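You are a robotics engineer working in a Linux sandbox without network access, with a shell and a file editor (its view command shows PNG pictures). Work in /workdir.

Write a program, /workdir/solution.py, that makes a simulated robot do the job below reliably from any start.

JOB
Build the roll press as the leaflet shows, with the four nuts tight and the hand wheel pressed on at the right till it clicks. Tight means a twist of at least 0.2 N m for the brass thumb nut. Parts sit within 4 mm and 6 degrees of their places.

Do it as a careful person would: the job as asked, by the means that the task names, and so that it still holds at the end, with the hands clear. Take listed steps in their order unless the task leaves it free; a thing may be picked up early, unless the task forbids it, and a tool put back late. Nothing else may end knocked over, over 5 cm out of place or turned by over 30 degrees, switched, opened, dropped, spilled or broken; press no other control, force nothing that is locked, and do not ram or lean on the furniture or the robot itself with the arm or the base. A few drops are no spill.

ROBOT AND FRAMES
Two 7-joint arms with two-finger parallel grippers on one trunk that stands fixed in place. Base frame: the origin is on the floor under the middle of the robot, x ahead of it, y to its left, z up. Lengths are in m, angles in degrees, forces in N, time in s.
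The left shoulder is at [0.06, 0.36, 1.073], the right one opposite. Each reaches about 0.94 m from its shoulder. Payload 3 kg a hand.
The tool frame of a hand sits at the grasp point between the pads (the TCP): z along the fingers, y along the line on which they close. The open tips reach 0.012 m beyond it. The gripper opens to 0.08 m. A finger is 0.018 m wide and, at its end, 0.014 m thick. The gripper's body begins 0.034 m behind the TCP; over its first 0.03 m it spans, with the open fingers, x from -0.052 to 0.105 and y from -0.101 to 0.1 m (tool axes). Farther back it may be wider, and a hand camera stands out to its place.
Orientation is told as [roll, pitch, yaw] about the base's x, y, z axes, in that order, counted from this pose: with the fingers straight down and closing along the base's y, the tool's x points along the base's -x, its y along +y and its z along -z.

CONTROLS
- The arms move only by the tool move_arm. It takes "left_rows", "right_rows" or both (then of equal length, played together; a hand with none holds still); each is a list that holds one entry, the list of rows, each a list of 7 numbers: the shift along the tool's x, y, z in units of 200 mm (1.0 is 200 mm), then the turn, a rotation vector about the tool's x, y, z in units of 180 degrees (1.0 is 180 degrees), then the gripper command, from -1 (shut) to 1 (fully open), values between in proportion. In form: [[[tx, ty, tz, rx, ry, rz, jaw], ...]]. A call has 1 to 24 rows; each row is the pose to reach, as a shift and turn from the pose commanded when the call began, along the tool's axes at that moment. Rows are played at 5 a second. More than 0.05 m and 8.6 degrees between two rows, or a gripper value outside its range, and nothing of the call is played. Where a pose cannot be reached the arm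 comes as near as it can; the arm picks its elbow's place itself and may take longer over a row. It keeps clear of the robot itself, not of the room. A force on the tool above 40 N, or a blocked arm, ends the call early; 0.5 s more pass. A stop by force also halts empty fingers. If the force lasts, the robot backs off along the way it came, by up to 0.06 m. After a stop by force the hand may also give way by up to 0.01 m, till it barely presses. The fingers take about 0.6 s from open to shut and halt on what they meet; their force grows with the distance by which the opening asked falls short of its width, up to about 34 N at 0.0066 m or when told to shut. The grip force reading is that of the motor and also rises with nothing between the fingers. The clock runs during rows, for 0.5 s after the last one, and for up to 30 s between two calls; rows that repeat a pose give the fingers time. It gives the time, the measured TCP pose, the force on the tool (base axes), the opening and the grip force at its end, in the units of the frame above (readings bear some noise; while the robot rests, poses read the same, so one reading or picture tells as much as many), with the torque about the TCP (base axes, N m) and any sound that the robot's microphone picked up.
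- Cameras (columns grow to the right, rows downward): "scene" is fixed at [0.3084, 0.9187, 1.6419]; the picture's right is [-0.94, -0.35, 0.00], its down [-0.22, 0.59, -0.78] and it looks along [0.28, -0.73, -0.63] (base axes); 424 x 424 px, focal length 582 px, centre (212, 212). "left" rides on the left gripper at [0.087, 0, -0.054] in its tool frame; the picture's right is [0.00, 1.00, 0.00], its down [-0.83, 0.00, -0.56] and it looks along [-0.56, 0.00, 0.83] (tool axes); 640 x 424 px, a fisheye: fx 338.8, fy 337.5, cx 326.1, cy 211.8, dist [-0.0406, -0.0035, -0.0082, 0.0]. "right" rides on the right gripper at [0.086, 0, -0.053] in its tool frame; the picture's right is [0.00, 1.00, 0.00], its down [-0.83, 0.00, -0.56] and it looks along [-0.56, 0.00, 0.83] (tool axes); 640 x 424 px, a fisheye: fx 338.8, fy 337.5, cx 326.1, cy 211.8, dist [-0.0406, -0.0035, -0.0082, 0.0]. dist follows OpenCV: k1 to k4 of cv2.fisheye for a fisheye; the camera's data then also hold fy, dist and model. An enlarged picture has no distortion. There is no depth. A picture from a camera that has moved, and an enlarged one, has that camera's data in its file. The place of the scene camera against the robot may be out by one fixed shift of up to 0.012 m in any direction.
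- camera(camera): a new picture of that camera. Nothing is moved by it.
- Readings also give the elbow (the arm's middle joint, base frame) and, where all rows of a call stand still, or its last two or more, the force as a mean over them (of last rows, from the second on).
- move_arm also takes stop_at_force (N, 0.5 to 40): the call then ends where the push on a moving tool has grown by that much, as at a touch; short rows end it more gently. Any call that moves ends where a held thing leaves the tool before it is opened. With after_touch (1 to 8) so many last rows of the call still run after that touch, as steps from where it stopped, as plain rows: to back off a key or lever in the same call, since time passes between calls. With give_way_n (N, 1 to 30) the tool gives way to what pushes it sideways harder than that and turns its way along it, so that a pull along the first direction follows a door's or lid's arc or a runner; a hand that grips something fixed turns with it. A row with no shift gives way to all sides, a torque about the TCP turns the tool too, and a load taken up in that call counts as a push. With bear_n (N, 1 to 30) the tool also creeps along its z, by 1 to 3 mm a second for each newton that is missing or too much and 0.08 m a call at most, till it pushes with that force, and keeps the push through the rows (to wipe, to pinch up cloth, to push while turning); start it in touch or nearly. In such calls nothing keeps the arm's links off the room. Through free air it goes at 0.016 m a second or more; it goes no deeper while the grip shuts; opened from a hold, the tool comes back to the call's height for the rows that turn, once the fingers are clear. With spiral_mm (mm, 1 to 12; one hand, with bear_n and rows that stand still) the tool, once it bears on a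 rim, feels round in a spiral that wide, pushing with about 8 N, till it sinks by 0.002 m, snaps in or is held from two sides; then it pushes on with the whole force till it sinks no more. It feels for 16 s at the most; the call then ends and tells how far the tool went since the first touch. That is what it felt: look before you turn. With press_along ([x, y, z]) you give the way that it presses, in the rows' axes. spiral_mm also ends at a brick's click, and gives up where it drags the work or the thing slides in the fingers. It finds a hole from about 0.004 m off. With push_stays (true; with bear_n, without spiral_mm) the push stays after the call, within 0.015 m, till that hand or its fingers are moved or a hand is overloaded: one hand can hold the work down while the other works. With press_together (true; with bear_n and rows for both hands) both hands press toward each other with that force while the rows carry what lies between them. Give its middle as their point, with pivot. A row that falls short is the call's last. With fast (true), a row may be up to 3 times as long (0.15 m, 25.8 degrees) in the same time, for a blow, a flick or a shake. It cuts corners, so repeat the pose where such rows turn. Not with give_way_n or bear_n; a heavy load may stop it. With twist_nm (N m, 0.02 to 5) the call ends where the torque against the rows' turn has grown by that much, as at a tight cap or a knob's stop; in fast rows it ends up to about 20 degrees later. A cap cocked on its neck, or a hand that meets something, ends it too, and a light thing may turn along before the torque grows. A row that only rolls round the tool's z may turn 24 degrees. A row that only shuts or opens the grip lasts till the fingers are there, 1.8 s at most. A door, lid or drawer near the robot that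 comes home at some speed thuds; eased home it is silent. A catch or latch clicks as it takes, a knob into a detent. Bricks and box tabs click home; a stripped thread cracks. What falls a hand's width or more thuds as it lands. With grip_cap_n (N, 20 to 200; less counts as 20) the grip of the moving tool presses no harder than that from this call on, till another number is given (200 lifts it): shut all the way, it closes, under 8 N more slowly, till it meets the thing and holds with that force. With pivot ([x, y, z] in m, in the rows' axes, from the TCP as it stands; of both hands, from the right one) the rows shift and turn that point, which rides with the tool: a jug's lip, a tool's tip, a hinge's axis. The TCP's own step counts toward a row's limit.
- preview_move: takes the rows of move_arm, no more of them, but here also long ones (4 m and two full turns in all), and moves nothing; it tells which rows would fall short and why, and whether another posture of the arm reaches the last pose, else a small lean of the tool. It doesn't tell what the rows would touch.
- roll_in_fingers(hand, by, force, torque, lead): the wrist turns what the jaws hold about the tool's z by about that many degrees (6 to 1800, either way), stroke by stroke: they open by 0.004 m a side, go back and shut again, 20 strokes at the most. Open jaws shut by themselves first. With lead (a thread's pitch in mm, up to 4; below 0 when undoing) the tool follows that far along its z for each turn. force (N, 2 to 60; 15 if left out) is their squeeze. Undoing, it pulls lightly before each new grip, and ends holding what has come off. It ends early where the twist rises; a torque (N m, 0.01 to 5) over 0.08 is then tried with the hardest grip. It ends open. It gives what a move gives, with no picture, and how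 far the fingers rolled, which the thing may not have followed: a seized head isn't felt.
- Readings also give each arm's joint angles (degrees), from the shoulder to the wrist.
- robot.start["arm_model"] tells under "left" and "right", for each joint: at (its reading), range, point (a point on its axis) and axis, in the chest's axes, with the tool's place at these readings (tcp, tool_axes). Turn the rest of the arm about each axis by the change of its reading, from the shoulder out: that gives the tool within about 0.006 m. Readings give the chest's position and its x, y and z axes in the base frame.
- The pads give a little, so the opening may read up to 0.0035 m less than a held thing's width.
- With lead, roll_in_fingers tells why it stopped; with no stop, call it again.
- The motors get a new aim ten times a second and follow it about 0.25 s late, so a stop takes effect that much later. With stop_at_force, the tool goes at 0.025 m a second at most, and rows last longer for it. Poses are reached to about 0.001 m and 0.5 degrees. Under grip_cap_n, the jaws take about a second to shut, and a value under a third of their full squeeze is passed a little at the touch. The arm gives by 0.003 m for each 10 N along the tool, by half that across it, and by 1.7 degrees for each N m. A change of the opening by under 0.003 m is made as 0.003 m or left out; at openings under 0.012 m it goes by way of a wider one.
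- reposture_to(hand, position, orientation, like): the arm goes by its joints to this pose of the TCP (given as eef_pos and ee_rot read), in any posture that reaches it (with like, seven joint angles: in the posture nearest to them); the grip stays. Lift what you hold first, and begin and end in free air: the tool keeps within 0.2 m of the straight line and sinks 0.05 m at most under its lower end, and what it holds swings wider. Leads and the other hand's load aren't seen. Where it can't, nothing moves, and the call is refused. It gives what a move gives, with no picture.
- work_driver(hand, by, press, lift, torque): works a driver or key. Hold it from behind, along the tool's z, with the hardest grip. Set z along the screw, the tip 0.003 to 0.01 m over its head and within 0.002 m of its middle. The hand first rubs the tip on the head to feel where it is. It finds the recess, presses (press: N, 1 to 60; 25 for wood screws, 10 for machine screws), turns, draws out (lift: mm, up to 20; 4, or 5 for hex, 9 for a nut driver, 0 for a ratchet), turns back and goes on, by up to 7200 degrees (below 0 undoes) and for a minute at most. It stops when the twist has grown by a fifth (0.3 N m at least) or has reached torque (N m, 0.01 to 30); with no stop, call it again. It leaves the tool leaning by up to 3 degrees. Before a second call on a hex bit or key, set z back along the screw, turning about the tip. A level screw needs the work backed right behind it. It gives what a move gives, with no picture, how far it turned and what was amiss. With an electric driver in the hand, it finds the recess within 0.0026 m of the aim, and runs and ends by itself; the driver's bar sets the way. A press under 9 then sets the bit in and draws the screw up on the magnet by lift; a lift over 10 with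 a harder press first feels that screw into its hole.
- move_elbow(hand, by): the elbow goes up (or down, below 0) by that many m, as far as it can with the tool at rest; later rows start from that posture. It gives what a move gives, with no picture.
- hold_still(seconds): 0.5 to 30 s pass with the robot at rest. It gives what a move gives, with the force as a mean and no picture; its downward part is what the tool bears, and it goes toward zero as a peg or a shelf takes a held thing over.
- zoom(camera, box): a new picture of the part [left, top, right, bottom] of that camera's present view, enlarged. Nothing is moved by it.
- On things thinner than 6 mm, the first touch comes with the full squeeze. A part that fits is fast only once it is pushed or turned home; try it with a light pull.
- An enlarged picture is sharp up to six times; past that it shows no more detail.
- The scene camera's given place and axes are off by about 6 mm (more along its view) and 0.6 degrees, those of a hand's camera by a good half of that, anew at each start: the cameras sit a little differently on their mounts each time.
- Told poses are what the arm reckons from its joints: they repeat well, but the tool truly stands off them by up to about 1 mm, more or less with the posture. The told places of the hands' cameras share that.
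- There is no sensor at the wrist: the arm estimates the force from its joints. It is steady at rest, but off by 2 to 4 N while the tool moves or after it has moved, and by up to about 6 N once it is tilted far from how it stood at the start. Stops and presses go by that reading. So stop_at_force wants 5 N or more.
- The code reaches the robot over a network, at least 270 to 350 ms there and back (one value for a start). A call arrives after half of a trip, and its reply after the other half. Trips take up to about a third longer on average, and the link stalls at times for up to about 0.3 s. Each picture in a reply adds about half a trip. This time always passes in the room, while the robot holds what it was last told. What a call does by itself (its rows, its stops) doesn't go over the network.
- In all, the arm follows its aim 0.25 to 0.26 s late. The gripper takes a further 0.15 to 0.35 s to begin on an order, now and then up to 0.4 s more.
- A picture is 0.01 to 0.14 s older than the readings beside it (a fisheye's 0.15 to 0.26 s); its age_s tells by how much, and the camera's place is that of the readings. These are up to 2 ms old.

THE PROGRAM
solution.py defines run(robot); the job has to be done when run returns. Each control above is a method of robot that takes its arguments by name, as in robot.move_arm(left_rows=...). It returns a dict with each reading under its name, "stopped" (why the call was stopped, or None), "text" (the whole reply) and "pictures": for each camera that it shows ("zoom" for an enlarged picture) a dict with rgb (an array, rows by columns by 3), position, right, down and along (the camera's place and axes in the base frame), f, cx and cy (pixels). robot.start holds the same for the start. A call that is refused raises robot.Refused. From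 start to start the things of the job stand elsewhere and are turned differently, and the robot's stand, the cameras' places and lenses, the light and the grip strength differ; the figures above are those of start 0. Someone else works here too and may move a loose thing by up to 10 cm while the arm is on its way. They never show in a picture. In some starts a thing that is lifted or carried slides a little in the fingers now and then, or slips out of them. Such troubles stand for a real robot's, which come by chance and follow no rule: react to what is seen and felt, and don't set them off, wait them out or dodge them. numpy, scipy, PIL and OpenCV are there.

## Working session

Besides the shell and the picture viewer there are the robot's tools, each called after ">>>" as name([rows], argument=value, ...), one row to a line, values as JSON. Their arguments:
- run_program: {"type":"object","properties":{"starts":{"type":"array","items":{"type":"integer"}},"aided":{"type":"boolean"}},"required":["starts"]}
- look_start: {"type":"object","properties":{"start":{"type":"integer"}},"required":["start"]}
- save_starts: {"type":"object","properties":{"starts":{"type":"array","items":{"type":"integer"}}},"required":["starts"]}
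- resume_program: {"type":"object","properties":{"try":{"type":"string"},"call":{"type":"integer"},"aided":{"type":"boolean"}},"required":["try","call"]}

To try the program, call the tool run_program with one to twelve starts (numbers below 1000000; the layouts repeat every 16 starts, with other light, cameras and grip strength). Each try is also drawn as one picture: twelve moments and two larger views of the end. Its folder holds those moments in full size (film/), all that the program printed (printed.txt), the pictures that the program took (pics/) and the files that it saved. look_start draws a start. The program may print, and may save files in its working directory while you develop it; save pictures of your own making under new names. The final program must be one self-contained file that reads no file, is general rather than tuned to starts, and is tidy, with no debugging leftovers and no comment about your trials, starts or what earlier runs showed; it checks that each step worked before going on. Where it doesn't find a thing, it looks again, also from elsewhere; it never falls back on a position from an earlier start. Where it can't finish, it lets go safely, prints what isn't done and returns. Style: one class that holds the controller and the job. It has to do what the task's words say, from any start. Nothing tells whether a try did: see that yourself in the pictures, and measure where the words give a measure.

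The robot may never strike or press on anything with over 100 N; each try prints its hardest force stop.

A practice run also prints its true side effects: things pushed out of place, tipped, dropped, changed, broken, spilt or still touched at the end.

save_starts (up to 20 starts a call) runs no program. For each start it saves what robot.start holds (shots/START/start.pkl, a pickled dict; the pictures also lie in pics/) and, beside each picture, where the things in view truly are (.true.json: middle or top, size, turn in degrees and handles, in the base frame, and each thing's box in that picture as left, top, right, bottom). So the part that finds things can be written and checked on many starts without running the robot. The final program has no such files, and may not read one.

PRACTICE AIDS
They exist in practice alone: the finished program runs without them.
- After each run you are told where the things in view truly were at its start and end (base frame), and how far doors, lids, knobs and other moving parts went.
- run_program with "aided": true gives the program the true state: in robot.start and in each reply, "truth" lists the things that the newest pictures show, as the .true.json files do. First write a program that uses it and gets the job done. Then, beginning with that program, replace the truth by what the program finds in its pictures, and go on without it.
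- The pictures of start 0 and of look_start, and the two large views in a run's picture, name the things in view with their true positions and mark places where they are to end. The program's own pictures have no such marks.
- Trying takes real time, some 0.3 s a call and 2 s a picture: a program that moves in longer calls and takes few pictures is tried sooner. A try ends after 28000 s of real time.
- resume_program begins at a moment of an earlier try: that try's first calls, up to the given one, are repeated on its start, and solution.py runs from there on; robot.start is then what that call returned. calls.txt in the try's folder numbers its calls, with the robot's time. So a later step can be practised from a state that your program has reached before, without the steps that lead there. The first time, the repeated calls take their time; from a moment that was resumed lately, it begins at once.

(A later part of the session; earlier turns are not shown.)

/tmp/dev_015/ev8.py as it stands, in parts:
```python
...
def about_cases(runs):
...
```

```bash
cd /workdir; cat dev/kit.py; cat dev/r_roll.py; cat dev/ed.py; cat dev/ev8.py; cat /tmp/a3.py
```

```text
# ---------------------------------------------------------------- the kit, in mm; a part's frame sits at its middle

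DOWN = pose(axes=np.diag([-1.0, 1.0, -1.0]))
POST_TIP = 130 * MM
BASE_HEIGHT = 40 * MM
SLOTS = np.array([[-33, 0, 21], [33, 0, 21]]) * MM
PLAIN, DARK, LIGHT, GOLD, RED, BLUE, YELLOW, FLOOR, GLARE, HIDDEN = range(10)


def ring(middle, axis, diameter):
    return circle(np.array(middle) * MM, axis, diameter * MM / 2, 1.5 * MM)


def oblong(middle, length, width, step):
    corners = (middle + np.array([[-1, -1, 0], [1, -1, 0], [1, 1, 0], [-1, 1, 0]]) * [length, width, 0] / 2) * MM
    return np.vstack([line(start, end, step * MM) for start, end in zip(corners, np.roll(corners, 1, 0))])


def spins(axis, step=15):
    return [turn(angle * axis) for angle in range(0, 360, step)]


def grip(tool, width, cost, play=8):
    """A way to hold a part: the tool's pose in the part's frame, and the opening with which to come and go."""
    return Record(tool=tool, width=width * MM, cost=cost, opening=min(width + 2 * play, 80) * MM)


def top_grips(height, width):
    """Grips from above on an upright part."""
    return [grip(pose([0, 0, (height + lift) * MM]) @ DOWN @ turn(pitch * Y), width, 2 * lift)
            for pitch in range(-40, 41, 5) for lift in (0, 3)]


def all_round_grips(facing, width, backs, cost, middle=0.0):
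    """Grips from every side that close along one line."""
    return [grip(pose(middle * MM * Z) @ facing @ spin @ pose(-back * MM * Z), width, cost + back)
            for spin in spins(Y, 10) for back in backs]


def turnover_grip(aside, above, width):
    """The slanted grip with which a round part that lies upside down can be laid on its side."""
    return grip(nudge([aside, 0, -above, 0, -30, 0]), width, 90)


def kind(thing, colours, same, rests, grips):
    """A kind of part: how much each colour speaks for it, the turns that leave it the same, its grips, and its
    poses at rest on a table, each with the yaw after which it looks the same again. The first is upright."""
    points = skin(thing.solids)
    rests = [(pose(-carry(turn(rest), points)[:, 2].min() * Z) @ turn(rest), period) for rest, period in rests]
    weights = np.array([colours.get(colour, -1.0) for colour in range(HIDDEN)] + [0.0], np.float32)
    return Record(shape=thing, weights=weights, points=points, same=np.array(same), rests=rests, grips=grips,
                  tools=np.array([np.array(same) @ hold.tool for hold in grips]))


def tipping(kind, frame):
    """By how many degrees a part of a kind is tipped from upright."""
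    return np.degrees(np.arccos((frame @ kind.same)[:, 2, 2].max().round(3)))


def block_kind(height, grooved, colours):
    holes = [ring([x, 0, side * height / 2], 2, 10.5) for x in (-27, 27) for side in (-1, 1)]
    grooves = [rod([0, 0, side * height / 2], 1, 13, 20) for side in grooved]
    same, rests = spins(Z, 180), [(0 * X, 180), (90 * X, 360), (90 * Y, 360), (180 * X, 180)]
    if len(grooved) == 2:
        same, rests = same + [spin @ turn(180 * X) for spin in same], [(rest, 180) for rest, _ in rests[:3]]
    body = box([0, 0, 0], [76, 20, height], 0.7)
    grips = (top_grips(height / 2 - 8, 20) + all_round_grips(DOWN, 20, (4, 10, 24), 50)
             + all_round_grips(turn(90 * X), height, (8, 24), 50) + all_round_grips(turn(90 * Z), 76, (5, 9, 13), 90))
    grips = [hold for hold in grips if gap_to(body, hold.tool[:3, 3]) < 0]
    return kind(shape([body], grooves, holes), colours, same, rests, grips)


def round_kind(solids, marks, colours, grips):
    same, rests = spins(Z), [(0 * X, 1), (90 * X, 360), (180 * X, 1)]
    if len(solids) == 1:
        same, rests = same + [spin @ turn(180 * X) for spin in same], [(0 * X, 1), (90 * X, 180)]
    else:
        head, hub = solids
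        rests.append((np.degrees(np.arctan2(2 * hub.half[2], head.radius - hub.radius)) * X, 360))
    return kind(shape(solids, marks=marks), colours, same, rests, grips)


def roll_kind(journals, period):
    same = [spin @ end for spin in spins(Y, 2) for end in spins(Z, period)]
    grips = [grip(turn(side * Z) @ DOWN @ nudge([along, 0, -back, 0, pitch, 0]), 34, 3 * back + along / 2, play)
             for side in range(-90, period - 90, 180) for along in (0, 9) for pitch in range(-20, 21, 10)
             for back, play in ((2, 5), (6, 3.5))]
    return kind(shape([rod([0, 0, 0], 1, 34, 80, 1.0), *journals]),
                {LIGHT: 1, GLARE: 1, DARK: 0.6, PLAIN: 0.1, YELLOW: 0.1}, same, [(0 * X, period)], grips)


KINDS = {
    "saddle": block_kind(28, [1], {DARK: 1, PLAIN: -0.5}),
    "middle": block_kind(35, [-1, 1], {GOLD: 1, GLARE: 0.7, DARK: 0}),
    "cap": block_kind(25, [-1], {LIGHT: 1, GLARE: 1, DARK: 0.5, PLAIN: -0.2}),
    "short roll": roll_kind([rod([0, 0, 0], 1, 11.7, 127, 0.8)], 180),
    "long roll": roll_kind([rod([0, -3.2, 0], 1, 11.7, 133.4, 0.8), rod([0, -78, 0], 1, 8, 17, 0.6)], 360),
    "spring": round_kind([rod([0, 0, 0], 2, 18, 25)], [ring([0, 0, z], 2, 9.2) for z in (-12.5, 12.5)],
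                         {RED: 1, GLARE: 0.4, LIGHT: 0, DARK: 0},
                         top_grips(5.5, 18) + all_round_grips(DOWN, 18, (3, 7), 50)),
    "nut": round_kind([rod([0, 0, 2.5], 2, 25.7, 11), rod([0, 0, -5.5], 2, 15.5, 5)],
                      [ring([0, 0, z], 2, 8.7) for z in (-8, 8)], {GOLD: 1, GLARE: 0.9, LIGHT: 0, DARK: 0},
                      top_grips(6.5, 25.7) + all_round_grips(DOWN, 25.7, (4, 8), 50, 2.5)
                      + [turnover_grip(8.4, 9.1, 25.7)]),
    "wheel": round_kind([rod([0, 0, 9], 2, 51.3, 14), rod([0, 0, -7], 2, 23.7, 18)], [ring([0, 0, 16], 2, 22.1)],
                        {DARK: 1, GLARE: 0.5, LIGHT: 0.5, PLAIN: 0}, top_grips(9, 51.3)
                        + all_round_grips(DOWN, 51.3, (0, 6), 50, 9) + [turnover_grip(2, 1.6, 51.3)]),
    "cradle": kind(shape([box([0, 0, 0], [130, 120, 4])], step=2.5),
                   {GOLD: 1, GLARE: 0.3, LIGHT: 0.3, DARK: 0, PLAIN: -0.2}, [np.eye(4)], [(0 * X, 90)], []),
}

POSTS = [np.array([x, y, 0]) * MM for x in (-27.1, 27.1) for y in (-52, 52)]
BASE = shape([box([0, 0, -20.85], [120, 170.1, 40.9], 4.3)]
             + [rod(post / MM + 62.6 * Z, 2, 7.8, 136, 0.95) for post in POSTS],
             marks=[oblong([-50.7, 0, -0.4], 13.4, 60.3, 2.5)], step=2.5)
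BASE_TRIM = shape([box([-50.7, 0, 0], [14, 61, 1]), *BASE.solids[1:]])
POST_POINTS = np.array([post + (POST_TIP - drop * MM) * Z for post in POSTS for drop in (2, 25, 50, 80)])
BASE_POINTS = np.vstack([skin(BASE.solids[:1], 8 * MM), skin(BASE.solids[1:], 6 * MM),
                         oblong([0, 0, -1], 120, 170, 2)[:, :3]])


def one_grip(name, hold):
    """A kind of part for which one grip alone comes into question, if one is given."""
    kind = KINDS[name]
    return Record(**{**vars(kind), "grips": [hold], "tools": (kind.same @ hold.tool)[None]}) if hold else kind


def nearest(frames, frame):
    """Of several poses, the one that is turned least from a given one."""
    return frames[(frames[:, :3, :3] * frame[:3, :3]).sum((1, 2)).argmax()]


def alike(kind, one, other, gap, degrees):
    """Whether two poses of a part are the same, to within a distance and an angle."""
    change = inv(one) @ nearest(other @ kind.same, one)
    return np.linalg.norm(change[:3, 3]) < gap and np.linalg.norm(turn_of(change)) < degrees


def steps():
    """The leaflet's steps in their order: each part's kind and its pose on the base."""
    def pair(name, height):
        return [(name, pose([0, post[1], height * MM])) for post in POSTS[:2]]

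    def four(name, height):
        return [(name, pose(post + height * MM * Z)) for post in POSTS[::-1]]

    return [pair("saddle", 14), [("short roll", pose(27.5 * MM * Z))], pair("middle", 45.5),
            [("long roll", pose(62.5 * MM * Z))], pair("cap", 75.5), four("spring", 100.5), four("nut", 128),
            [("wheel", pose([0, -86 * MM, 62.5 * MM]) @ turn(90 * X))]]


class Enough(BaseException):
    pass


class Roll(Dev):
    armed = False
    tipped = None

    def play(s, hand, path, **options):
        if s.armed and sys._getframe(1).f_code.co_name == "travel":
            s.armed = False
            at = np.array([t[:3, 3] for t in path]); way = np.cumsum(np.linalg.norm(np.diff(at, axis=0, prepend=at[:1]), axis=1))
            n = int(np.searchsorted(way, s.rng.uniform(0, 0.9) * way[-1])) + 1
            super().play(hand, path[:n])
            s.log("!! DEVDROP", s.held[hand].name, nums(hand, s.tool(hand))); s.set_jaws(hand, 0.08, rows=4); s.check_grip(hand)
        return super().play(hand, path, **options)

    def put_on(s, move):
        hand, name, key = move.hand, move.part.name, len(s.built)
        if s.tipped is None: s.tipped = set(); s.rng = np.random.default_rng(int(abs(s.base[hand][0, 3]) * 1e7))
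        if key not in s.tipped and "roll" in name:
            s.tipped.add(key); s.armed = True
        return super().put_on(move)

    def fit_one(s, name, goals):
        if name == "cap" or s.robot.n > 520: raise Enough
        return super().fit_one(name, goals)

    def search(s, name):
        s.log("!! search", name)
        if s.robot.n > 520: raise Enough
        return super().search(name)


def run(robot):
    d = Roll(robot)
    try:
        d.build()
    except Enough:
        d.retire()
    except Exception:
        d.log(traceback.format_exc()); print("error")
    d.log(f"END t{d.read['t']} real{time.time()-d.t0:.0f}")
def sub(path, old, new, count=1):
    s=open(path).read(); assert old in s, (path, old[:60]); open(path,'w').write(s.replace(old,new,count))
def between(path, a, b, new):
    s=open(path).read(); i=s.index(a); j=s.index(b,i) if b else len(s); open(path,'w').write(s[:i]+new+s[j:])
M,H,A,K,S,G=('/workdir/dev/%s.py'%n for n in ('main','hook','arm','kit','see','geo'))
# offline look_about cases
exec(open('/workdir/dev/ev.py').read())
import re
def about_cases(runs):
    out=[]
    for run in runs:
        L=open(run+'/log.txt').read().split('\n'); ps=[]; seen=set()
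        for l in L:
            m=re.match(r'  #(\d+) pic (\d+) look_about',l)
            if m: ps.append((int(m.group(1)),int(m.group(2))))
            m=re.match(r'!! about\[\d+s\] (.*?) (None|\[)',l)
            if m:
                st=max(f for f in glob.glob(run+'/state_*_about.pkl') if int(f.split('state_')[1][:4])<ps[-6][0])
                out.append(dict(run=run,name=m.group(1),state=st,call=ps[-6][0],pics=[f'{run}/p{n:03d}_look_about.pkl' for _,n in ps[-6:]],line=l)); ps=[]
    return out
def load_case(c):
    b=PressBuilder.__new__(PressBuilder); b.__dict__.update(back(pickle.load(open(c['state'],'rb')),{})); V=[pic(p) for p in c['pics']]
    others=[(KINDS[p.name].shape,p.pose) for p in b.loose]; name=c['name']
    side=SIDES[V[0].hand]; spot=V[0].tool[:3,3]-[-0.04,0.03*side,0.19]
    off=V[0].base[:3,3]-[.78,round(V[0].base[1,3],1),.78]
    T={}
    for v in V:
        for t in v.truth or []:
            if KIND.get(t['name'])==name:
                at=np.array(t['centre'])+off
                known=[p.pose[:3,3] for p in b.parts(name)]+[(V[0].base@g)[:3,3] for n,g in b.built if n==name]
                if all(np.linalg.norm(at-k)>0.015 for k in known): T[tuple(t['centre'])]=dict(t,at=at)
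    true=min(T.values(),key=lambda t:np.linalg.norm((t['at']-spot)[:2]),default=None)
    return b,V,others,spot,true
def sights_of(b,V,others):
    out=[]
    for view in V:
        covers=b.covers(view)+others
        labels=b.labels_of(view,[(BASE_TRIM if thing is BASE else thing,frame) for thing,frame in covers])
        labels[~b.bench | hides(Record(hulls=[b.wall]), np.eye(4), view.eye[:3, 3], b.table)] = HIDDEN
        out.append((view,labels,in_camera(view,covers)))
    return out
def show_case(c,half=0.075,size=200,items=()):
    b,V,others,spot,true=load_case(c); S=sights_of(b,V,others); top=[];bot=[]
    for v,l,cov in S:
        px=to_pixels(v,carry(inv(v.eye),true['at'])); r=half/np.linalg.norm(true['at']-v.eye[:3,3])*338
        g=np.stack(np.meshgrid(*[np.linspace(-r,r,size)]*2),-1)+px
        im=draw(v,items,1,covers=cov) if items else v.rgb[:,:,::-1]
        top.append(cv2.remap(np.ascontiguousarray(im),*np.moveaxis(g.astype(np.float32),-1,0),cv2.INTER_LINEAR))
        cl=cell_of(cast(v.eye[:3,3],true['at'],b.table)); w=int(half*v.eye[2,3].__sub__(b.table)/(v.eye[2,3]-true['at'][2])/CELL)
        bot.append(cv2.resize(labim(window(l,cl,2*w+1,HIDDEN)),(size,size),interpolation=0))
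    return np.vstack([np.hstack(top),np.hstack(bot)])
exec(open('/workdir/dev/ev8.py').read())
from multiprocessing import Pool
C=pickle.load(open('/tmp/about.pkl','rb'))
def one(i):
    c=C[i]; b,V,o,spot,true=load_case(c); t=time.time(); S=sights_of(b,V,o); name=c['name']; k=KINDS[name]
    p=find_astray(name,S,spot,V[0].base); s=f"{i} {c['run'][9:]} {name} {true['centre']} {true['tilt']} d{np.linalg.norm((true['at']-spot)[:2])*1000:.0f} [{time.time()-t:.0f}s] "
    if not p: 
        P=vote_poses(k,S,spot,V[0].base); return s+'NONE '+' '.join(f"{np.linalg.norm(f[:3,3]-true['at'])*1000:.0f}" for f in P)
    e=(carry(p.pose,[0,-0.0113*(name=='long roll'),0])-true['at'])*1000
    return s+f"e{e.round(1)} tip {tipping(k,p.pose):.0f} s{p.share:.2f}"
cv2.setNumThreads(1)
for s in Pool(2).map(one,[int(a) for a in sys.argv[1:]] or range(len(C))): print(s)
```

```bash
cd /workdir; cat dev/ev.py; cat dev/hook.py; cat dev/rolls3.py; cat dev/lg.py
```

```text
from types import SimpleNamespace
import sys,pickle,glob,os,time
sys.path.insert(0,'/workdir/dev')
src=''.join(open(f'/workdir/dev/{p}.py').read() for p in ['geo','kit','see','arm','main'])
exec(compile(src,'sol','exec'))
np.set_printoptions(suppress=True,precision=2,linewidth=220)
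from off import tile
PAL=np.array([[150,150,150],[20,20,20],[255,255,255],[30,140,200],[0,0,230],[230,80,0],[0,240,240],[120,120,0],[255,200,255],[60,0,60]],np.uint8)
def pic(path):
    d=pickle.load(open(path,'rb')); v=SimpleNamespace(**d)
    v.rgb=cv2.imdecode(v.png,1)[:,:,::-1].copy(); v.lab=cv2.cvtColor(v.rgb.astype(np.float32)/255,cv2.COLOR_RGB2Lab); v.path=path; v.edges=edge_maps(v.lab)
    return v
def state(run,which=0):
    f=sorted(glob.glob(f'{run}/state_*.pkl'))[which]
    b=PressBuilder.__new__(PressBuilder); b.__dict__.update(back(pickle.load(open(f,'rb')),{})); return b
def pics(run,pat='*'):
    out=[pic(p) for p in sorted(glob.glob(f'{run}/p[0-9]*_{pat}.pkl'))]
    return out
def draw(view,items,scale=1,crop=None,names=None,covers=()):
    im=cv2.resize(view.rgb[:,:,::-1],None,fx=scale,fy=scale,interpolation=cv2.INTER_CUBIC); allp=[]
    for k,(thing,frame) in enumerate(items):
        _,px,_=lay_edges(view,thing,inv(view.eye)@frame,covers); allp.append(px)
        for p in px: cv2.circle(im,tuple(np.round(((p+0.5)*scale-0.5)*16).astype(int)),8,(0,255,0),-1,cv2.LINE_AA,4)
        if names and len(px): cv2.putText(im,names[k],tuple((px.max(0)*scale).astype(int)),0,0.45,(255,0,255),1,cv2.LINE_AA)
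    if crop:
        p=np.vstack(allp)*scale; lo=np.maximum(p.min(0)-crop,0).astype(int); hi=(p.max(0)+crop).astype(int); im=im[lo[1]:hi[1],lo[0]:hi[0]]
    return im
def labim(l): return PAL[l][::-1,::-1].copy()
KIND={'black saddle block':'saddle','bronze middle block':'middle','silver cap block':'cap','red die spring':'spring','brass thumb nut':'nut','short steel roll':'short roll','long drive roll':'long roll','black hand wheel':'wheel'}

def back(o, memo):
    if isinstance(o, SimpleNamespace):
        if id(o) not in memo:
            memo[id(o)] = r = Record(); r.__dict__.update({k: back(v, memo) for k, v in o.__dict__.items()})
        return memo[id(o)]
    if isinstance(o, (list, tuple)): return type(o)(back(v, memo) for v in o)
    if isinstance(o, dict): return {k: back(v, memo) for k, v in o.items()}
    return o


# ================================================================ dev only
import pickle, time, sys, traceback
np.set_printoptions(suppress=True, precision=2, linewidth=250)


class Counter:
    def __init__(s, robot):
        s._r = robot; s.truth = None; s.n = 0; s.start = robot.start; s.Refused = robot.Refused

    def __getattr__(s, k):
        f = getattr(s._r, k)
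        def g(**kw):
            s.n += 1
            r = f(**kw)
            s.truth = r.get("truth") if k in ("camera", "zoom") else None
            return r
        return g


def nums(hand, t):
    n = tool_numbers(hand, t); return " ".join(f"{v*1000:.1f}" for v in n[:3]) + " " + " ".join(f"{v:.0f}" for v in n[3:])


def ptxt(p):
    return f"{p.name[:4]}/{p.rest}({p.pose[0,3]*1000:.0f},{p.pose[1,3]*1000:.0f},{heading(p.pose[:3,0]):.0f}) s{p.share:.2f} f{p.fill:.2f}"


import types, io


class Pick(pickle.Pickler):
    def reducer_override(s, o):
        return (types.SimpleNamespace, (), o.__dict__) if type(o).__name__ == "Record" else NotImplemented


def back(o, memo):
    if isinstance(o, types.SimpleNamespace):
        if id(o) not in memo:
            memo[id(o)] = r = Record(); r.__dict__.update({k: back(v, memo) for k, v in o.__dict__.items()})
        return memo[id(o)]
    if isinstance(o, (list, tuple)): return type(o)(back(v, memo) for v in o)
    if isinstance(o, dict): return {k: back(v, memo) for k, v in o.items()}
    return o


class Dev(PressBuilder):
    def __init__(s, robot):
        s.logf = open("log.txt", "w"); s.npic = 0; s.t0 = time.time()
        super().__init__(Counter(robot))

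    def log(s, *a):
        print(*a, file=s.logf, flush=True)

    def tell(s, text):
        s.log("!!", text)
        if sys.exc_info()[0] not in (None, Setback): s.log("!! Error", traceback.format_exc())

    def order(s, hand, control, /, **kw):
        before = s.aim[hand]
        r = super().order(hand, control, **kw)
        f = sys._getframe(1); names = []
        while f and len(names) < 3:
            if f.f_code.co_name not in ("play", "move", "shift", "order"): names.append(f.f_code.co_name)
            f = f.f_back
        err = ""
        if control == "move_arm":
            row = np.array(kw[hand + "_rows"][0][-1]); want = before @ pose(row[:3] * 0.2) @ turn(row[3:6] * 180)
            err = f"e{(s.tool(hand) - want)[:3, 3] * 1000} {np.linalg.norm(turn_of(inv(want) @ s.tool(hand))):.1f}"
        if control == "hold_still": err = f"T{r[hand + '_wrist_torque'][2]} G{r[hand + '_grasp_force']}"
        extra = {k: v for k, v in r.items() if k not in STD and not k.startswith("stopped in") and "joints allow" not in k and "mean force" not in k and "stops so far" not in k}
        s.log(f"  #{s.robot.n} t{r['t']} {hand[0]} {names[0]}<{names[1]} {nums(hand, s.tool(hand))} {err} F{np.array(r[hand+'_contact_force'])} w{s.width(hand)*1000:.1f} q{np.round(r[hand+'_joint angles']).astype(int)}", (r["stopped"] or "")[:110], extra or "")
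        return r

    def picture(s, hand, of=None):
        v = super().picture(hand, of)
        s.npic += 1
        why = sys._getframe(1).f_code.co_name
        d = {k: x for k, x in v.__dict__.items() if k not in ("lab", "rgb", "edges")}
        d.update(png=cv2.imencode(".png", v.rgb[:, :, ::-1])[1], base=s.base.get(hand), built=list(s.built), table=s.table, why=why,
                 held=s.held[hand] and (s.held[hand].name, s.held[hand].pose), mount=s.mount[hand], truth=s.robot.truth)
        pickle.dump(d, open(f"p{s.npic:03d}_{why}.pkl", "wb"))
        s.log(f"  #{s.robot.n} pic {s.npic} {why}")
        return v

    def note_parts(s, view, around=None):
        t = time.process_time(); old = list(s.loose)
        super().note_parts(view, around)
        s.log(f"  saw[{time.process_time()-t:.1f}s]", "; ".join(ptxt(p) for p in s.loose if p.fresh), "| n", len(old), "->", len(s.loose))

    def calibrate(s, hand, guess):
        b = super().calibrate(hand, guess)
        s.log("cal", hand, "guess", guess[:3, 3] * 1000, "base", b[:3, 3] * 1000, round(heading(b[:3, 0]), 2), "fix", s.fix[hand][:3, 3] * 1000, turn_of(s.fix[hand]))
        return b

    def plan(s, name, goals):
        t = time.process_time(); m = super().plan(name, goals)
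        s.log(f" plan[{time.process_time()-t:.1f}s] {name}", m and f"{m.hand} c{m.cost:.0f} w{m.grip.width*1000:.0f} pick {nums(m.hand, m.pick.tool)} -> {'TABLE' if m.goal is None else 'press'} {nums(m.hand, m.place.tool)}")
        return m

    def check_hold(s, hand):
        old = s.held[hand].pose
        r = super().check_hold(hand)
        d = s.held[hand].pose @ inv(old)
        s.log("  hold", s.held[hand].name, d[:3, 3] * 1000, turn_of(d), r is not None)
        return r

    def seen_at(s, view, name, goal):
        r = super().seen_at(view, name, goal); s.log("  seen", name, round(r[0], 2), round(r[1] * 1000, 1)); return r

    def snapshot(s, tag):
        d = {k: v for k, v in s.__dict__.items() if k not in ("robot", "logf", "read", "lens")}
        d["lens"] = {h: Record(**{k: x for k, x in v.__dict__.items() if k not in ("lab", "rgb", "edges")}) for h, v in s.lens.items()}
        Pick(open(f"state_{s.robot.n:04d}_{tag}.pkl", "wb")).dump(d)

    def fit_one(s, name, goals):
        s.log(f"== {name} #{s.robot.n} t{s.read['t']} real{time.time()-s.t0:.0f}"); s.snapshot(name[:4])
        return super().fit_one(name, goals)

    def tighten(s, goal):
        s.log(f"== tighten #{s.robot.n} t{s.read['t']} real{time.time()-s.t0:.0f}"); s.snapshot("tight")
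        if sum(n == "nut" for n, _ in s.built) > s.NUTS: return
        return super().tighten(goal)

    NUTS = 4
    DROP = 0.0
    dropped = None

    def feel_in(s, hand, goal):
        key = len(s.built)
        if s.dropped is None: s.dropped = set(); s.rng = np.random.default_rng(int(abs(s.base[hand][0, 3]) * 1e7))
        if key not in s.dropped:
            s.dropped.add(key)
            if s.rng.uniform() < s.DROP and s.held[hand].name != "wheel":
                to = s.base[hand][:3, 3] + [s.rng.uniform(-0.07, 0.02), s.rng.uniform(-0.08, 0.08), 0]; to[2] = s.aim[hand][2, 3] + 0.005
                s.travel(hand, within_reach(hand, pose(to, s.aim[hand][:3, :3]), 0.005))
                s.log("!! DEVDROP", s.held[hand].name, (to - s.base[hand][:3, 3]) * 1000); s.set_jaws(hand, 0.08, rows=4); s.check_grip(hand)
        return super().feel_in(hand, goal)

    def look_about(s, name, spot, but=None):
        s.snapshot("about"); t = time.process_time(); r = super().look_about(name, spot, but); p = s.loose[-1] if r else None
        T = [(x["centre"], x["tilt"]) for x in s.robot.truth or [] if name.split()[0] in x["name"] and np.linalg.norm(np.array(x["centre"][:2]) - spot[:2]) < 0.2]
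        s.log(f"!! about[{time.process_time()-t:.0f}s] {name}", p and f"{p.pose[:3,3]*1000} tip {tipping(KINDS[name], p.pose):.0f} s{p.share:.2f}", T)
        return r

    def confirm(s, part, view):
        r = super().confirm(part, view); s.log("  confirm", r); return r


STD = {'stopped', 'text', 't', 'chest position', 'chest axes', 'pictures', 'truth'} | {h + k for h in SIDES for k in ('_eef_pos', '_ee_rot', '_contact_force', '_wrist_torque', '_grip_width', '_grasp_force', '_joint angles', '_elbow')}
exec(open('/workdir/dev/ev.py').read())
from multiprocessing import Pool
def true_frames(name,t,table):
    c=np.array(t['centre']); c[2]=table+0.017
    f=pose(c)@turn(t['yaw']*Z)
    return [f] if name=='short roll' else [f@e@pose([0,0.0115,0]) for e in spins(Z,180)]
def setup(f):
    run=os.path.dirname(f); v=pic(f); b=state(run,-1); b.built=v.built; b.doubted=set(); b.held={h:None for h in SIDES}
    return v,b
def one(case):
    f,name,t=case; v,b=setup(f); b.loose=[]; c=np.array(t['centre'])
    labels=b.labels_of(v,b.covers(v))
    ps=[refine(lying(name,0,fr,1),v,labels,b.table,b.covers(v)) for fr in true_frames(name,t,b.table)]; p=max(ps,key=lambda p:p.share)
    b.note_parts(v,c); near=[q for q in b.loose if np.linalg.norm(q.pose[:2,3]-c[:2])<0.04 and q.name not in('nut','spring')]
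    def txt(q):
        d=inv(p.pose)@q.pose; return f'{q.name[:4]} e({d[0,3]*1000:.0f},{d[1,3]*1000:.0f},{wrap(heading(d[:3,0]),180 if name[0]=="s" else 360):.0f}) p{q.proof:.2f}'
    return f'{f.split("/")[3][9:]}{name[0]} {os.path.basename(f)[1:-4].replace("look_","")[:8]} s{p.share:.2f} f{p.fill:.2f} r{p.free:.2f} w{p.whole:.2f} p{p.proof:.2f} -> '+'; '.join(map(txt,near))
if __name__=='__main__':
    cv2.setNumThreads(1)
    C=[c for c in pickle.load(open('/tmp/rolls2.pkl','rb')) if 'about' not in c[0]]
    for o in Pool(2).map(one,C): print(o.replace('0.','.'))
import sys,re
# lg.py run a b [pattern]: compact log lines of calls a..b
run,a,b=sys.argv[1],int(sys.argv[2]),int(sys.argv[3]); pat=sys.argv[4] if len(sys.argv)>4 else ''
n=0
for l in open(f'/workdir/runs/{run}/log.txt'):
    m=re.search(r'#(\d+)',l)
    if m: n=int(m.group(1))
    if a<=n<=b and re.search(pat,l) and ' pic ' not in l:
        l=re.sub(r' t\d+\.\d','',l); l=re.sub(r'<\w+','',l); l=re.sub(r' q\[[^]]*\]','',l) if '-q' not in sys.argv else l
        l=re.sub(r'stopped in row (\d+) \(\w+ hand\): the force on the tool.*',r'STOP\1',l); l=re.sub(r'\[ +','[',l)
        l=re.sub(r'(\d\.\d)\d',r'\1',l) if 'hold' not in l and 'saw' not in l and 'seen' not in l else l
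        print(re.sub(r' +',' ',l).strip()[:230])
```

```bash
cd /workdir; cat dev/geo.py | sed -n 150,312p; grep -n "def viewpoints" -A14 dev/arm.py
```

```text
    found = []
    for solid in solids:
        ticks = [np.linspace(-half, half, int(np.ceil(2 * half / step)) + 1) for half in solid.half]
        points = np.stack(np.meshgrid(*ticks), -1).reshape(-1, 3)
        points = points[(np.abs(points) > solid.half - 1e-6).any(1)]
        if solid.axis is not None:
            flat = np.arange(3) != solid.axis
            across = np.linalg.norm(points[:, flat], axis=1, keepdims=True)
            points[:, flat] *= solid.radius / np.maximum(across, solid.radius)
        found.append(points + solid.middle)
    return np.vstack(found)


def shape(solids, grooves=(), marks=(), step=1.5):
    """A thing made of solids, with grooves cut across the first one and further edges (marks) on its faces."""
    marks = list(marks)
    for groove in grooves:
        along = np.eye(3)[groove.axis] * solids[0].half[groove.axis]
        for side in (-1, 1):
            rim = circle(groove.middle + side * along, groove.axis, groove.radius, step * MM)
            marks.append(rim[gap_to(solids[0], rim[:, :3]) < 1e-6])
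            lip = groove.middle + side * groove.radius * X
            marks.append(line(lip - along, lip + along, step * MM))
    hulls = [skin([solid], solid.half.max() if solid.axis is None else solid.radius / 2) for solid in solids]
    return Record(solids=solids, grooves=grooves, marks=marks, hulls=hulls, step=step * MM)


def seen_edges(thing, eye):
    """The edge samples of a shape that it does not hide itself."""
    edges = np.vstack([part for solid in thing.solids for part in solid_edges(solid, eye, thing.step)])
    for groove in thing.grooves:
        edges = edges[gap_to(groove, edges[:, :3]) > 0]
    edges = np.vstack([edges, *thing.marks])
    for solid in thing.solids:
        shrink = max(0.15 * MM, 1.05 * solid.bevel if solid.axis is None else 0)
        rays = edges[:, :3] - eye
        hidden = hit_depth(solid, eye, rays, shrink) < 1
        if solid.axis is not None and solid.bevel:
            hidden &= hit_depth(solid, eye, rays) < 1 - 2 * solid.bevel / np.linalg.norm(rays, axis=1)
        edges = edges[~hidden]
    return edges


# ---------------------------------------------------------------- pictures

def to_pixels(view, points):
    """Pixels of points given in the camera's frame."""
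    x, y, z = np.moveaxis(points, -1, 0)
    if view.dist is None:
        scale = 1 / np.maximum(z, 1e-3)
    else:
        radius = np.hypot(x, y) + 1e-12
        angle = np.minimum(np.arctan2(radius, z), 1.5)
        scale = angle * np.polyval([*view.dist[::-1], 1], angle ** 2) / radius
    return np.stack([x * scale, y * scale], -1) * view.focal + view.centre


def in_picture(view, pixels, border=2):
    return ((pixels > border) & (pixels < np.array(view.lab.shape[1::-1]) - 1 - border)).all(-1)


def sample(image, pixels):
    flat = pixels.reshape(-1, pixels.shape[-2], 2).astype(np.float32)
    out = cv2.remap(image, flat[..., 0], flat[..., 1], cv2.INTER_LINEAR, borderMode=cv2.BORDER_REPLICATE)
    return out.reshape(pixels.shape[:-1] + image.shape[2:])


def lay_edges(view, thing, frame, covers=()):
    """Points, pixels and pixel normals of a shape's edges. Poses are in the camera's frame."""
    edges = seen_edges(thing, inv(frame)[:3, 3])
    points = carry(frame, edges[:, :3])
    pixels = to_pixels(view, points)
    keep = in_picture(view, pixels, 4) & (points[:, 2] > 0.02)
    for cover, place in covers:
        eye = inv(place)
        for solid in cover.solids:
            keep &= hit_depth(solid, eye[:3, 3], points @ eye[:3, :3].T, -0.7 * MM) > 1
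    along = unit(to_pixels(view, carry(frame, edges[:, :3] + 0.1 * MM * edges[:, 3:])) - pixels)
    return edges[keep, :3], pixels[keep], (along[:, ::-1] * [1, -1])[keep]


def find_edges(view, pixels, normals, reach):
    """The offset of the likeliest colour edge across each sample, and how far to trust it."""
    steps = np.arange(-np.ceil(reach) - 1, np.ceil(reach) + 2)
    across = pixels[:, None] + steps[:, None] * normals[:, None]
    along = normals[:, None, ::-1] * [1, -1]
    profile = sum(sample(view.lab, across + k * along) for k in (-1.5, 0, 1.5)) / 3
    slope = np.linalg.norm(ndimage.gaussian_filter1d(profile, 1.0, axis=1, order=1, mode="nearest"), axis=2)
    before, here, after = slope[:, :-2], slope[:, 1:-1], slope[:, 2:]
    merit = np.where((here >= before) & (here > after), np.sqrt(here) * np.exp(-(steps[1:-1] / reach) ** 2), 0)
    best = np.arange(len(pixels)), merit.argmax(1)
    fine = (before[best] - after[best]) / np.minimum(2 * (before[best] - 2 * here[best] + after[best]), -1e-6)
    trust = np.clip((here[best] - 0.35) / 1.2, 0, 1) * (merit[best] > 0)
    return steps[1:-1][best[1]] + np.clip(fine, -1, 1), trust


def edge_maps(lab):
    """How strong an edge each pixel has across each of six directions."""
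    smooth = cv2.GaussianBlur(lab, (0, 0), 1.2)
    down, right = np.gradient(smooth, axis=(0, 1))
    return np.array([np.linalg.norm(np.cos(angle) * right + np.sin(angle) * down, axis=2) ** 0.5
                     for angle in np.arange(6) * np.pi / 6])


def sweep(view, thing, place, covers, ticks):
    """The numbers, among all mixes of their ticks, that lay a shape on the strongest edges."""
    points, pixels, normals = lay_edges(view, thing, place(np.zeros(len(ticks))), covers)
    spots = pixels
    for axis, values in zip(np.eye(len(ticks)), ticks):
        moves = [to_pixels(view, carry(place(value * axis), points)) - pixels for value in values]
        spots = spots[..., None, :, :] + np.float32(moves)
    column, row = np.moveaxis(np.clip(spots + 0.5, 0, np.array(view.lab.shape[1::-1]) - 1).astype(int), -1, 0)
    facing = np.round(np.arctan2(normals[:, 1], normals[:, 0]) * 6 / np.pi).astype(int) % 6
    strength = view.edges[facing, row, column].sum(-1)
    return np.array([values[n] for values, n in zip(ticks, np.unravel_index(strength.argmax(), strength.shape))])


def fit_edges(terms, spread, reaches, start=None):
    """Finds the numbers that lay shapes on their edges in pictures.

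    A term is (view, shape, the shape's pose in the camera as a function of the numbers, covers). The numbers
    are expected within spread of zero. Reaches are the search widths in mm, round by round. Gives the numbers
    and, for each term's edge samples, how surely (0 to 1) they were found where they should be.
    """
    spread = np.asarray(spread, float)
    numbers = np.zeros(len(spread)) if start is None else np.array(start, float)
    for reach in reaches:
        matches, hits = [], []
        for view, thing, place, covers in terms:
            frame = place(numbers)
            points, pixels, normals = lay_edges(view, thing, frame, covers)
            if len(points) < 8:
                hits.append(np.zeros(1))
                continue
            per_mm = view.focal[0] * MM / np.median(np.linalg.norm(carry(frame, points), axis=1))
            width = max(reach * per_mm, 1.6)
            offsets, trust = find_edges(view, pixels, normals, width)
            hits.append(trust * (np.abs(offsets) < max(0.5 * per_mm, 1.0)))
            matches.append((view, place, points, pixels + offsets[:, None] * normals, normals, trust, width / 3))
        if not matches:
            break

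        def misses(values):
            return np.concatenate([((to_pixels(view, carry(place(values), points)) - aims) * normals).sum(1) / scale
                                   for view, place, points, aims, normals, _, scale in matches])

        miss = misses(numbers)
        slopes = np.stack([misses(numbers + 0.01 * axis) - miss for axis in np.eye(len(numbers))], 1) / 0.01
        trust = np.concatenate([match[5] for match in matches])
        step = np.zeros(len(numbers))
        for _ in range(5):
            weighted = slopes.T * (trust / (1 + (miss + slopes @ step) ** 2))
            step = -np.linalg.solve(weighted @ slopes + np.diag(4 / spread ** 2),
                                    weighted @ miss + 4 * numbers / spread ** 2)
        numbers += step
    return numbers, hits


def best_fit(term, ticks, spread):
    """The better of two edge fits of one shape: from where it is expected, and from the best of a sweep."""
    fits = [fit_edges([term], spread, [2.5, 1.8, 1.2, 1, 1], start) for start in (None, sweep(*term, ticks))]
    numbers, (hits,) = max(fits, key=lambda fit: fit[1][0].mean())
    return numbers, hits
52:def viewpoints(hand, base):
53-    """Tool poses from which a hand's camera sees the base from different sides."""
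54-    side = SIDES[hand]
55-    views = (((-0.04, 0.03, 0.19), 0, (0, 0)), ((-0.06, -0.03, 0.2), 55, (0, 0)), ((-0.09, 0.0, 0.2), -10, (0, -25)),
56-             ((-0.02, 0.11, 0.22), -90, (-25, -10)), ((-0.02, 0.07, 0.2), -90, (0, 0)),
57-             ((-0.07, 0.05, 0.22), -100, (15, -30)))
58-    return [within_reach(hand, tool_pose(base[:3, 3] + np.array(offset) * [1, side, 1], side * yaw,
59-                                         (side * lean[0], lean[1])), 0.015) for offset, yaw, lean in views]
60-
61-
62-def forearm_of(hand, tools):
63-    """The wrist's place and the forearm's direction at these tool poses, when the elbow is up."""
64-    axis = tools[..., :3, 2]
65-    flange = tools[..., :3, 3] - 0.207 * axis - SHOULDERS[hand]
66-    forearm = unit(flange * [1, 1, 0])
```

```bash
cd /workdir; export OMP_NUM_THREADS=1; cp /tmp/about.pkl /tmp/about_old.pkl; cat > /tmp/a4.py <<'E'
exec(open('/workdir/dev/ev8.py').read())
C=about_cases(sorted(glob.glob('/workdir/runs/017_*')))
print(len(C))
for c in C: print(c['run'][14:],c['call'],c['line'][:200])
pickle.dump(C,open('/tmp/about17.pkl','wb'))
E
python3 /tmp/a4.py; ls runs | tr '\n' ' '
```

```text
97
017_start64 104 !! about[10s] short roll [ 756.36 -288.4   757.19] tip 0 s0.65 [([0.757, -0.288, 0.757], 90)]
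017_start64 196 !! about[12s] long roll [ 806.73 -275.1   756.13] tip 0 s0.62 [([0.807, -0.286, 0.757], 90)]
017_start65 137 !! about[12s] long roll None [([0.738, -0.064, 0.757], 90)]
017_start65 150 !! about[12s] long roll None [([0.738, -0.064, 0.757], 90)]
017_start65 167 !! about[11s] long roll None [([0.738, -0.064, 0.757], 90)]
017_start65 186 !! about[12s] long roll None [([0.738, -0.064, 0.757], 90)]
017_start65 205 !! about[12s] long roll None [([0.738, -0.064, 0.757], 90)]
017_start65 221 !! about[11s] long roll None [([0.738, -0.064, 0.757], 90)]
017_start65 313 !! about[11s] long roll None [([0.642, 0.07, 0.757], 90)]
017_start65 326 !! about[11s] long roll None []
017_start65 420 !! about[11s] long roll None [([0.642, 0.07, 0.757], 90)]
017_start65 433 !! about[10s] long roll None []
017_start65 512 !! about[10s] long roll None [([0.642, 0.07, 0.757], 90)]
017_start65 525 !! about[11s] long roll None []
017_start67 103 !! about[11s] short roll [ 885.31 -170.9   756.31] tip 0 s0.62 [([0.884, -0.17, 0.757], 90)]
017_start67 189 !! about[12s] long roll [ 851.2  -239.56  761.28] tip 0 s0.68 [([0.851, -0.25, 0.763], 90)]
017_start67 210 !! about[11s] long roll [ 854.29 -239.23  761.34] tip 0 s0.71 [([0.854, -0.25, 0.763], 90)]
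017_start69 76 !! about[10s] short roll None [([0.812, -0.21, 0.763], 90)]
017_start69 89 !! about[12s] short roll [ 813.06 -209.62  760.77] tip 0 s0.69 []
017_start69 113 !! about[11s] short roll None [([0.82, -0.132, 0.757], 90)]
017_start69 126 !! about[12s] short roll None [([0.82, -0.132, 0.757], 90)]
017_start69 212 !! about[11s] short roll None [([0.82, -0.132, 0.757], 90)]
017_start69 225 !! about[12s] short roll None [([0.82, -0.132, 0.757], 90)]
017_start69 299 !! about[11s] short roll None [([0.82, -0.132, 0.757], 90)]
017_start69 312 !! about[11s] short roll None [([0.82, -0.132, 0.757], 90)]
017_start69 385 !! about[11s] short roll None [([0.82, -0.132, 0.757], 90)]
017_start69 398 !! about[11s] short roll None [([0.82, -0.132, 0.757], 90)]
017_start69 473 !! about[10s] short roll None [([0.82, -0.132, 0.757], 90)]
017_start69 486 !! about[10s] short roll None [([0.82, -0.132, 0.757], 90)]
017_start70 96 !! about[11s] short roll None [([0.792, -0.213, 0.757], 90)]
017_start70 108 !! about[11s] short roll None []
017_start70 185 !! about[11s] short roll None []
017_start70 197 !! about[11s] short roll None [([0.792, -0.213, 0.757], 90)]
017_start70 269 !! about[11s] short roll None []
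017_start70 281 !! about[10s] short roll None [([0.792, -0.213, 0.757], 90)]
017_start70 355 !! about[10s] short roll None []
017_start70 367 !! about[10s] short roll None [([0.792, -0.213, 0.757], 90)]
017_start70 439 !! about[10s] short roll None []
017_start70 451 !! about[11s] short roll None [([0.792, -0.213, 0.757], 90)]
017_start70 523 !! about[10s] short roll None []
017_start70 535 !! about[9s] short roll None [([0.792, -0.213, 0.757], 90)]
017_start71 226 !! about[11s] short roll [ 788.43 -115.35  761.9 ] tip 0 s0.61 [([0.639, -0.173, 0.757], 90)]
017_start71 314 !! about[10s] short roll None []
017_start71 327 !! about[10s] short roll None [([0.639, -0.173, 0.757], 90)]
017_start71 396 !! about[11s] short roll None []
017_start71 409 !! about[10s] short roll None [([0.639, -0.173, 0.757], 90)]
017_start71 478 !! about[9s] short roll None []
017_start71 491 !! about[10s] short roll None [([0.639, -0.173, 0.757], 90)]
017_start71 560 !! about[10s] short roll None []
017_start71 573 !! about[10s] short roll None [([0.639, -0.173, 0.757], 90)]
017_start72 79 !! about[11s] short roll None [([0.798, -0.149, 0.762], 81)]
017_start72 92 !! about[11s] short roll None []
017_start72 209 !! about[10s] short roll None []
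017_start72 223 !! about[10s] short roll None [([0.798, -0.149, 0.762], 81)]
017_start72 296 !! about[10s] short roll None []
017_start72 309 !! about[10s] short roll None [([0.798, -0.149, 0.762], 81)]
017_start72 383 !! about[10s] short roll None []
017_start72 396 !! about[10s] short roll None [([0.798, -0.149, 0.762], 81)]
017_start72 470 !! about[10s] short roll None []
017_start72 483 !! about[10s] short roll None [([0.798, -0.149, 0.762], 81)]
017_start72 556 !! about[10s] short roll None []
017_start72 569 !! about[10s] short roll None [([0.798, -0.149, 0.762], 81)]
017_start75 94 !! about[10s] short roll None [([0.796, -0.228, 0.77], 111)]
017_start75 106 !! about[11s] short roll None [([0.796, -0.228, 0.77], 111)]
017_start75 179 !! about[11s] short roll None [([0.796, -0.228, 0.77], 111)]
017_start75 191 !! about[11s] short roll None [([0.796, -0.228, 0.77], 111)]
017_start75 263 !! about[10s] short roll None [([0.796, -0.228, 0.77], 111)]
017_start75 275 !! about[10s] short roll None [([0.796, -0.228, 0.77], 111)]
017_start75 348 !! about[10s] short roll None [([0.796, -0.228, 0.77], 111)]
017_start75 360 !! about[10s] short roll None [([0.796, -0.228, 0.77], 111)]
017_start75 433 !! about[10s] short roll None [([0.796, -0.228, 0.77], 111)]
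017_start75 445 !! about[10s] short roll [ 796.4  -227.06  768.85] tip 22 s0.70 [([0.796, -0.228, 0.77], 111)]
017_start75 520 !! about[10s] long roll None [([0.761, -0.264, 0.757], 90)]
017_start75 532 !! about[10s] long roll None [([0.761, -0.264, 0.757], 90)]
017_start76 83 !! about[10s] short roll None []
017_start76 96 !! about[11s] short roll None []
017_start76 168 !! about[11s] short roll None []
017_start76 181 !! about[12s] short roll None []
017_start76 254 !! about[10s] short roll None []
017_start76 268 !! about[10s] short roll None []
017_start76 341 !! about[10s] short roll None []
017_start76 354 !! about[10s] short roll None []
017_start76 428 !! about[10s] short roll None []
017_start76 441 !! about[10s] short roll None []
017_start76 515 !! about[10s] short roll None []
017_start76 528 !! about[10s] short roll None []
017_start79 80 !! about[10s] short roll [775.45 -15.85 811.3 ] tip 25 s0.77 [([0.775, -0.016, 0.812], 65)]
017_start79 173 !! about[10s] long roll None []
017_start79 186 !! about[11s] long roll None []
017_start79 258 !! about[11s] long roll None []
017_start79 271 !! about[11s] long roll None [([0.695, -0.264, 0.757], 90)]
017_start79 344 !! about[11s] long roll None []
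017_start79 358 !! about[11s] long roll None [([0.695, -0.264, 0.757], 90)]
017_start79 431 !! about[11s] long roll None []
017_start79 444 !! about[11s] long roll None [([0.695, -0.264, 0.757], 90)]
017_start79 518 !! about[10s] long roll None []
017_start79 531 !! about[11s] long roll None [([0.695, -0.264, 0.757], 90)]
002_start12 003_start12 004_start12 005_start0 005_start1 005_start11 005_start14 005_start3 005_start7 006_start14 007_start0 007_start1 007_start11 007_start2 007_start3 007_start5 007_start7 007_start8 008_start0 008_start2 008_start5 008_start7 009_start0 009_start2 009_start5 010_start1 010_start10 010_start11 010_start3 010_start4 010_start5 010_start6 010_start7 010_start8 010_start9 011_start4 012_start10 012_start12 012_start13 012_start14 012_start15 012_start7 013_start16 013_start18 013_start23 013_start24 013_start25 013_start26 013_start28 013_start29 013_start30 013_start31 014_start16 015_start32 015_start33 015_start34 015_start35 015_start36 015_start37 015_start38 015_start39 015_start42 015_start43 015_start45 015_start46 016_start48 016_start49 016_start50 016_start52 016_start54 016_start57 016_start58 016_start61 017_start64 017_start65 017_start67 017_start69 017_start70 017_start71 017_start72 017_start75 017_start76 017_start79 
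```

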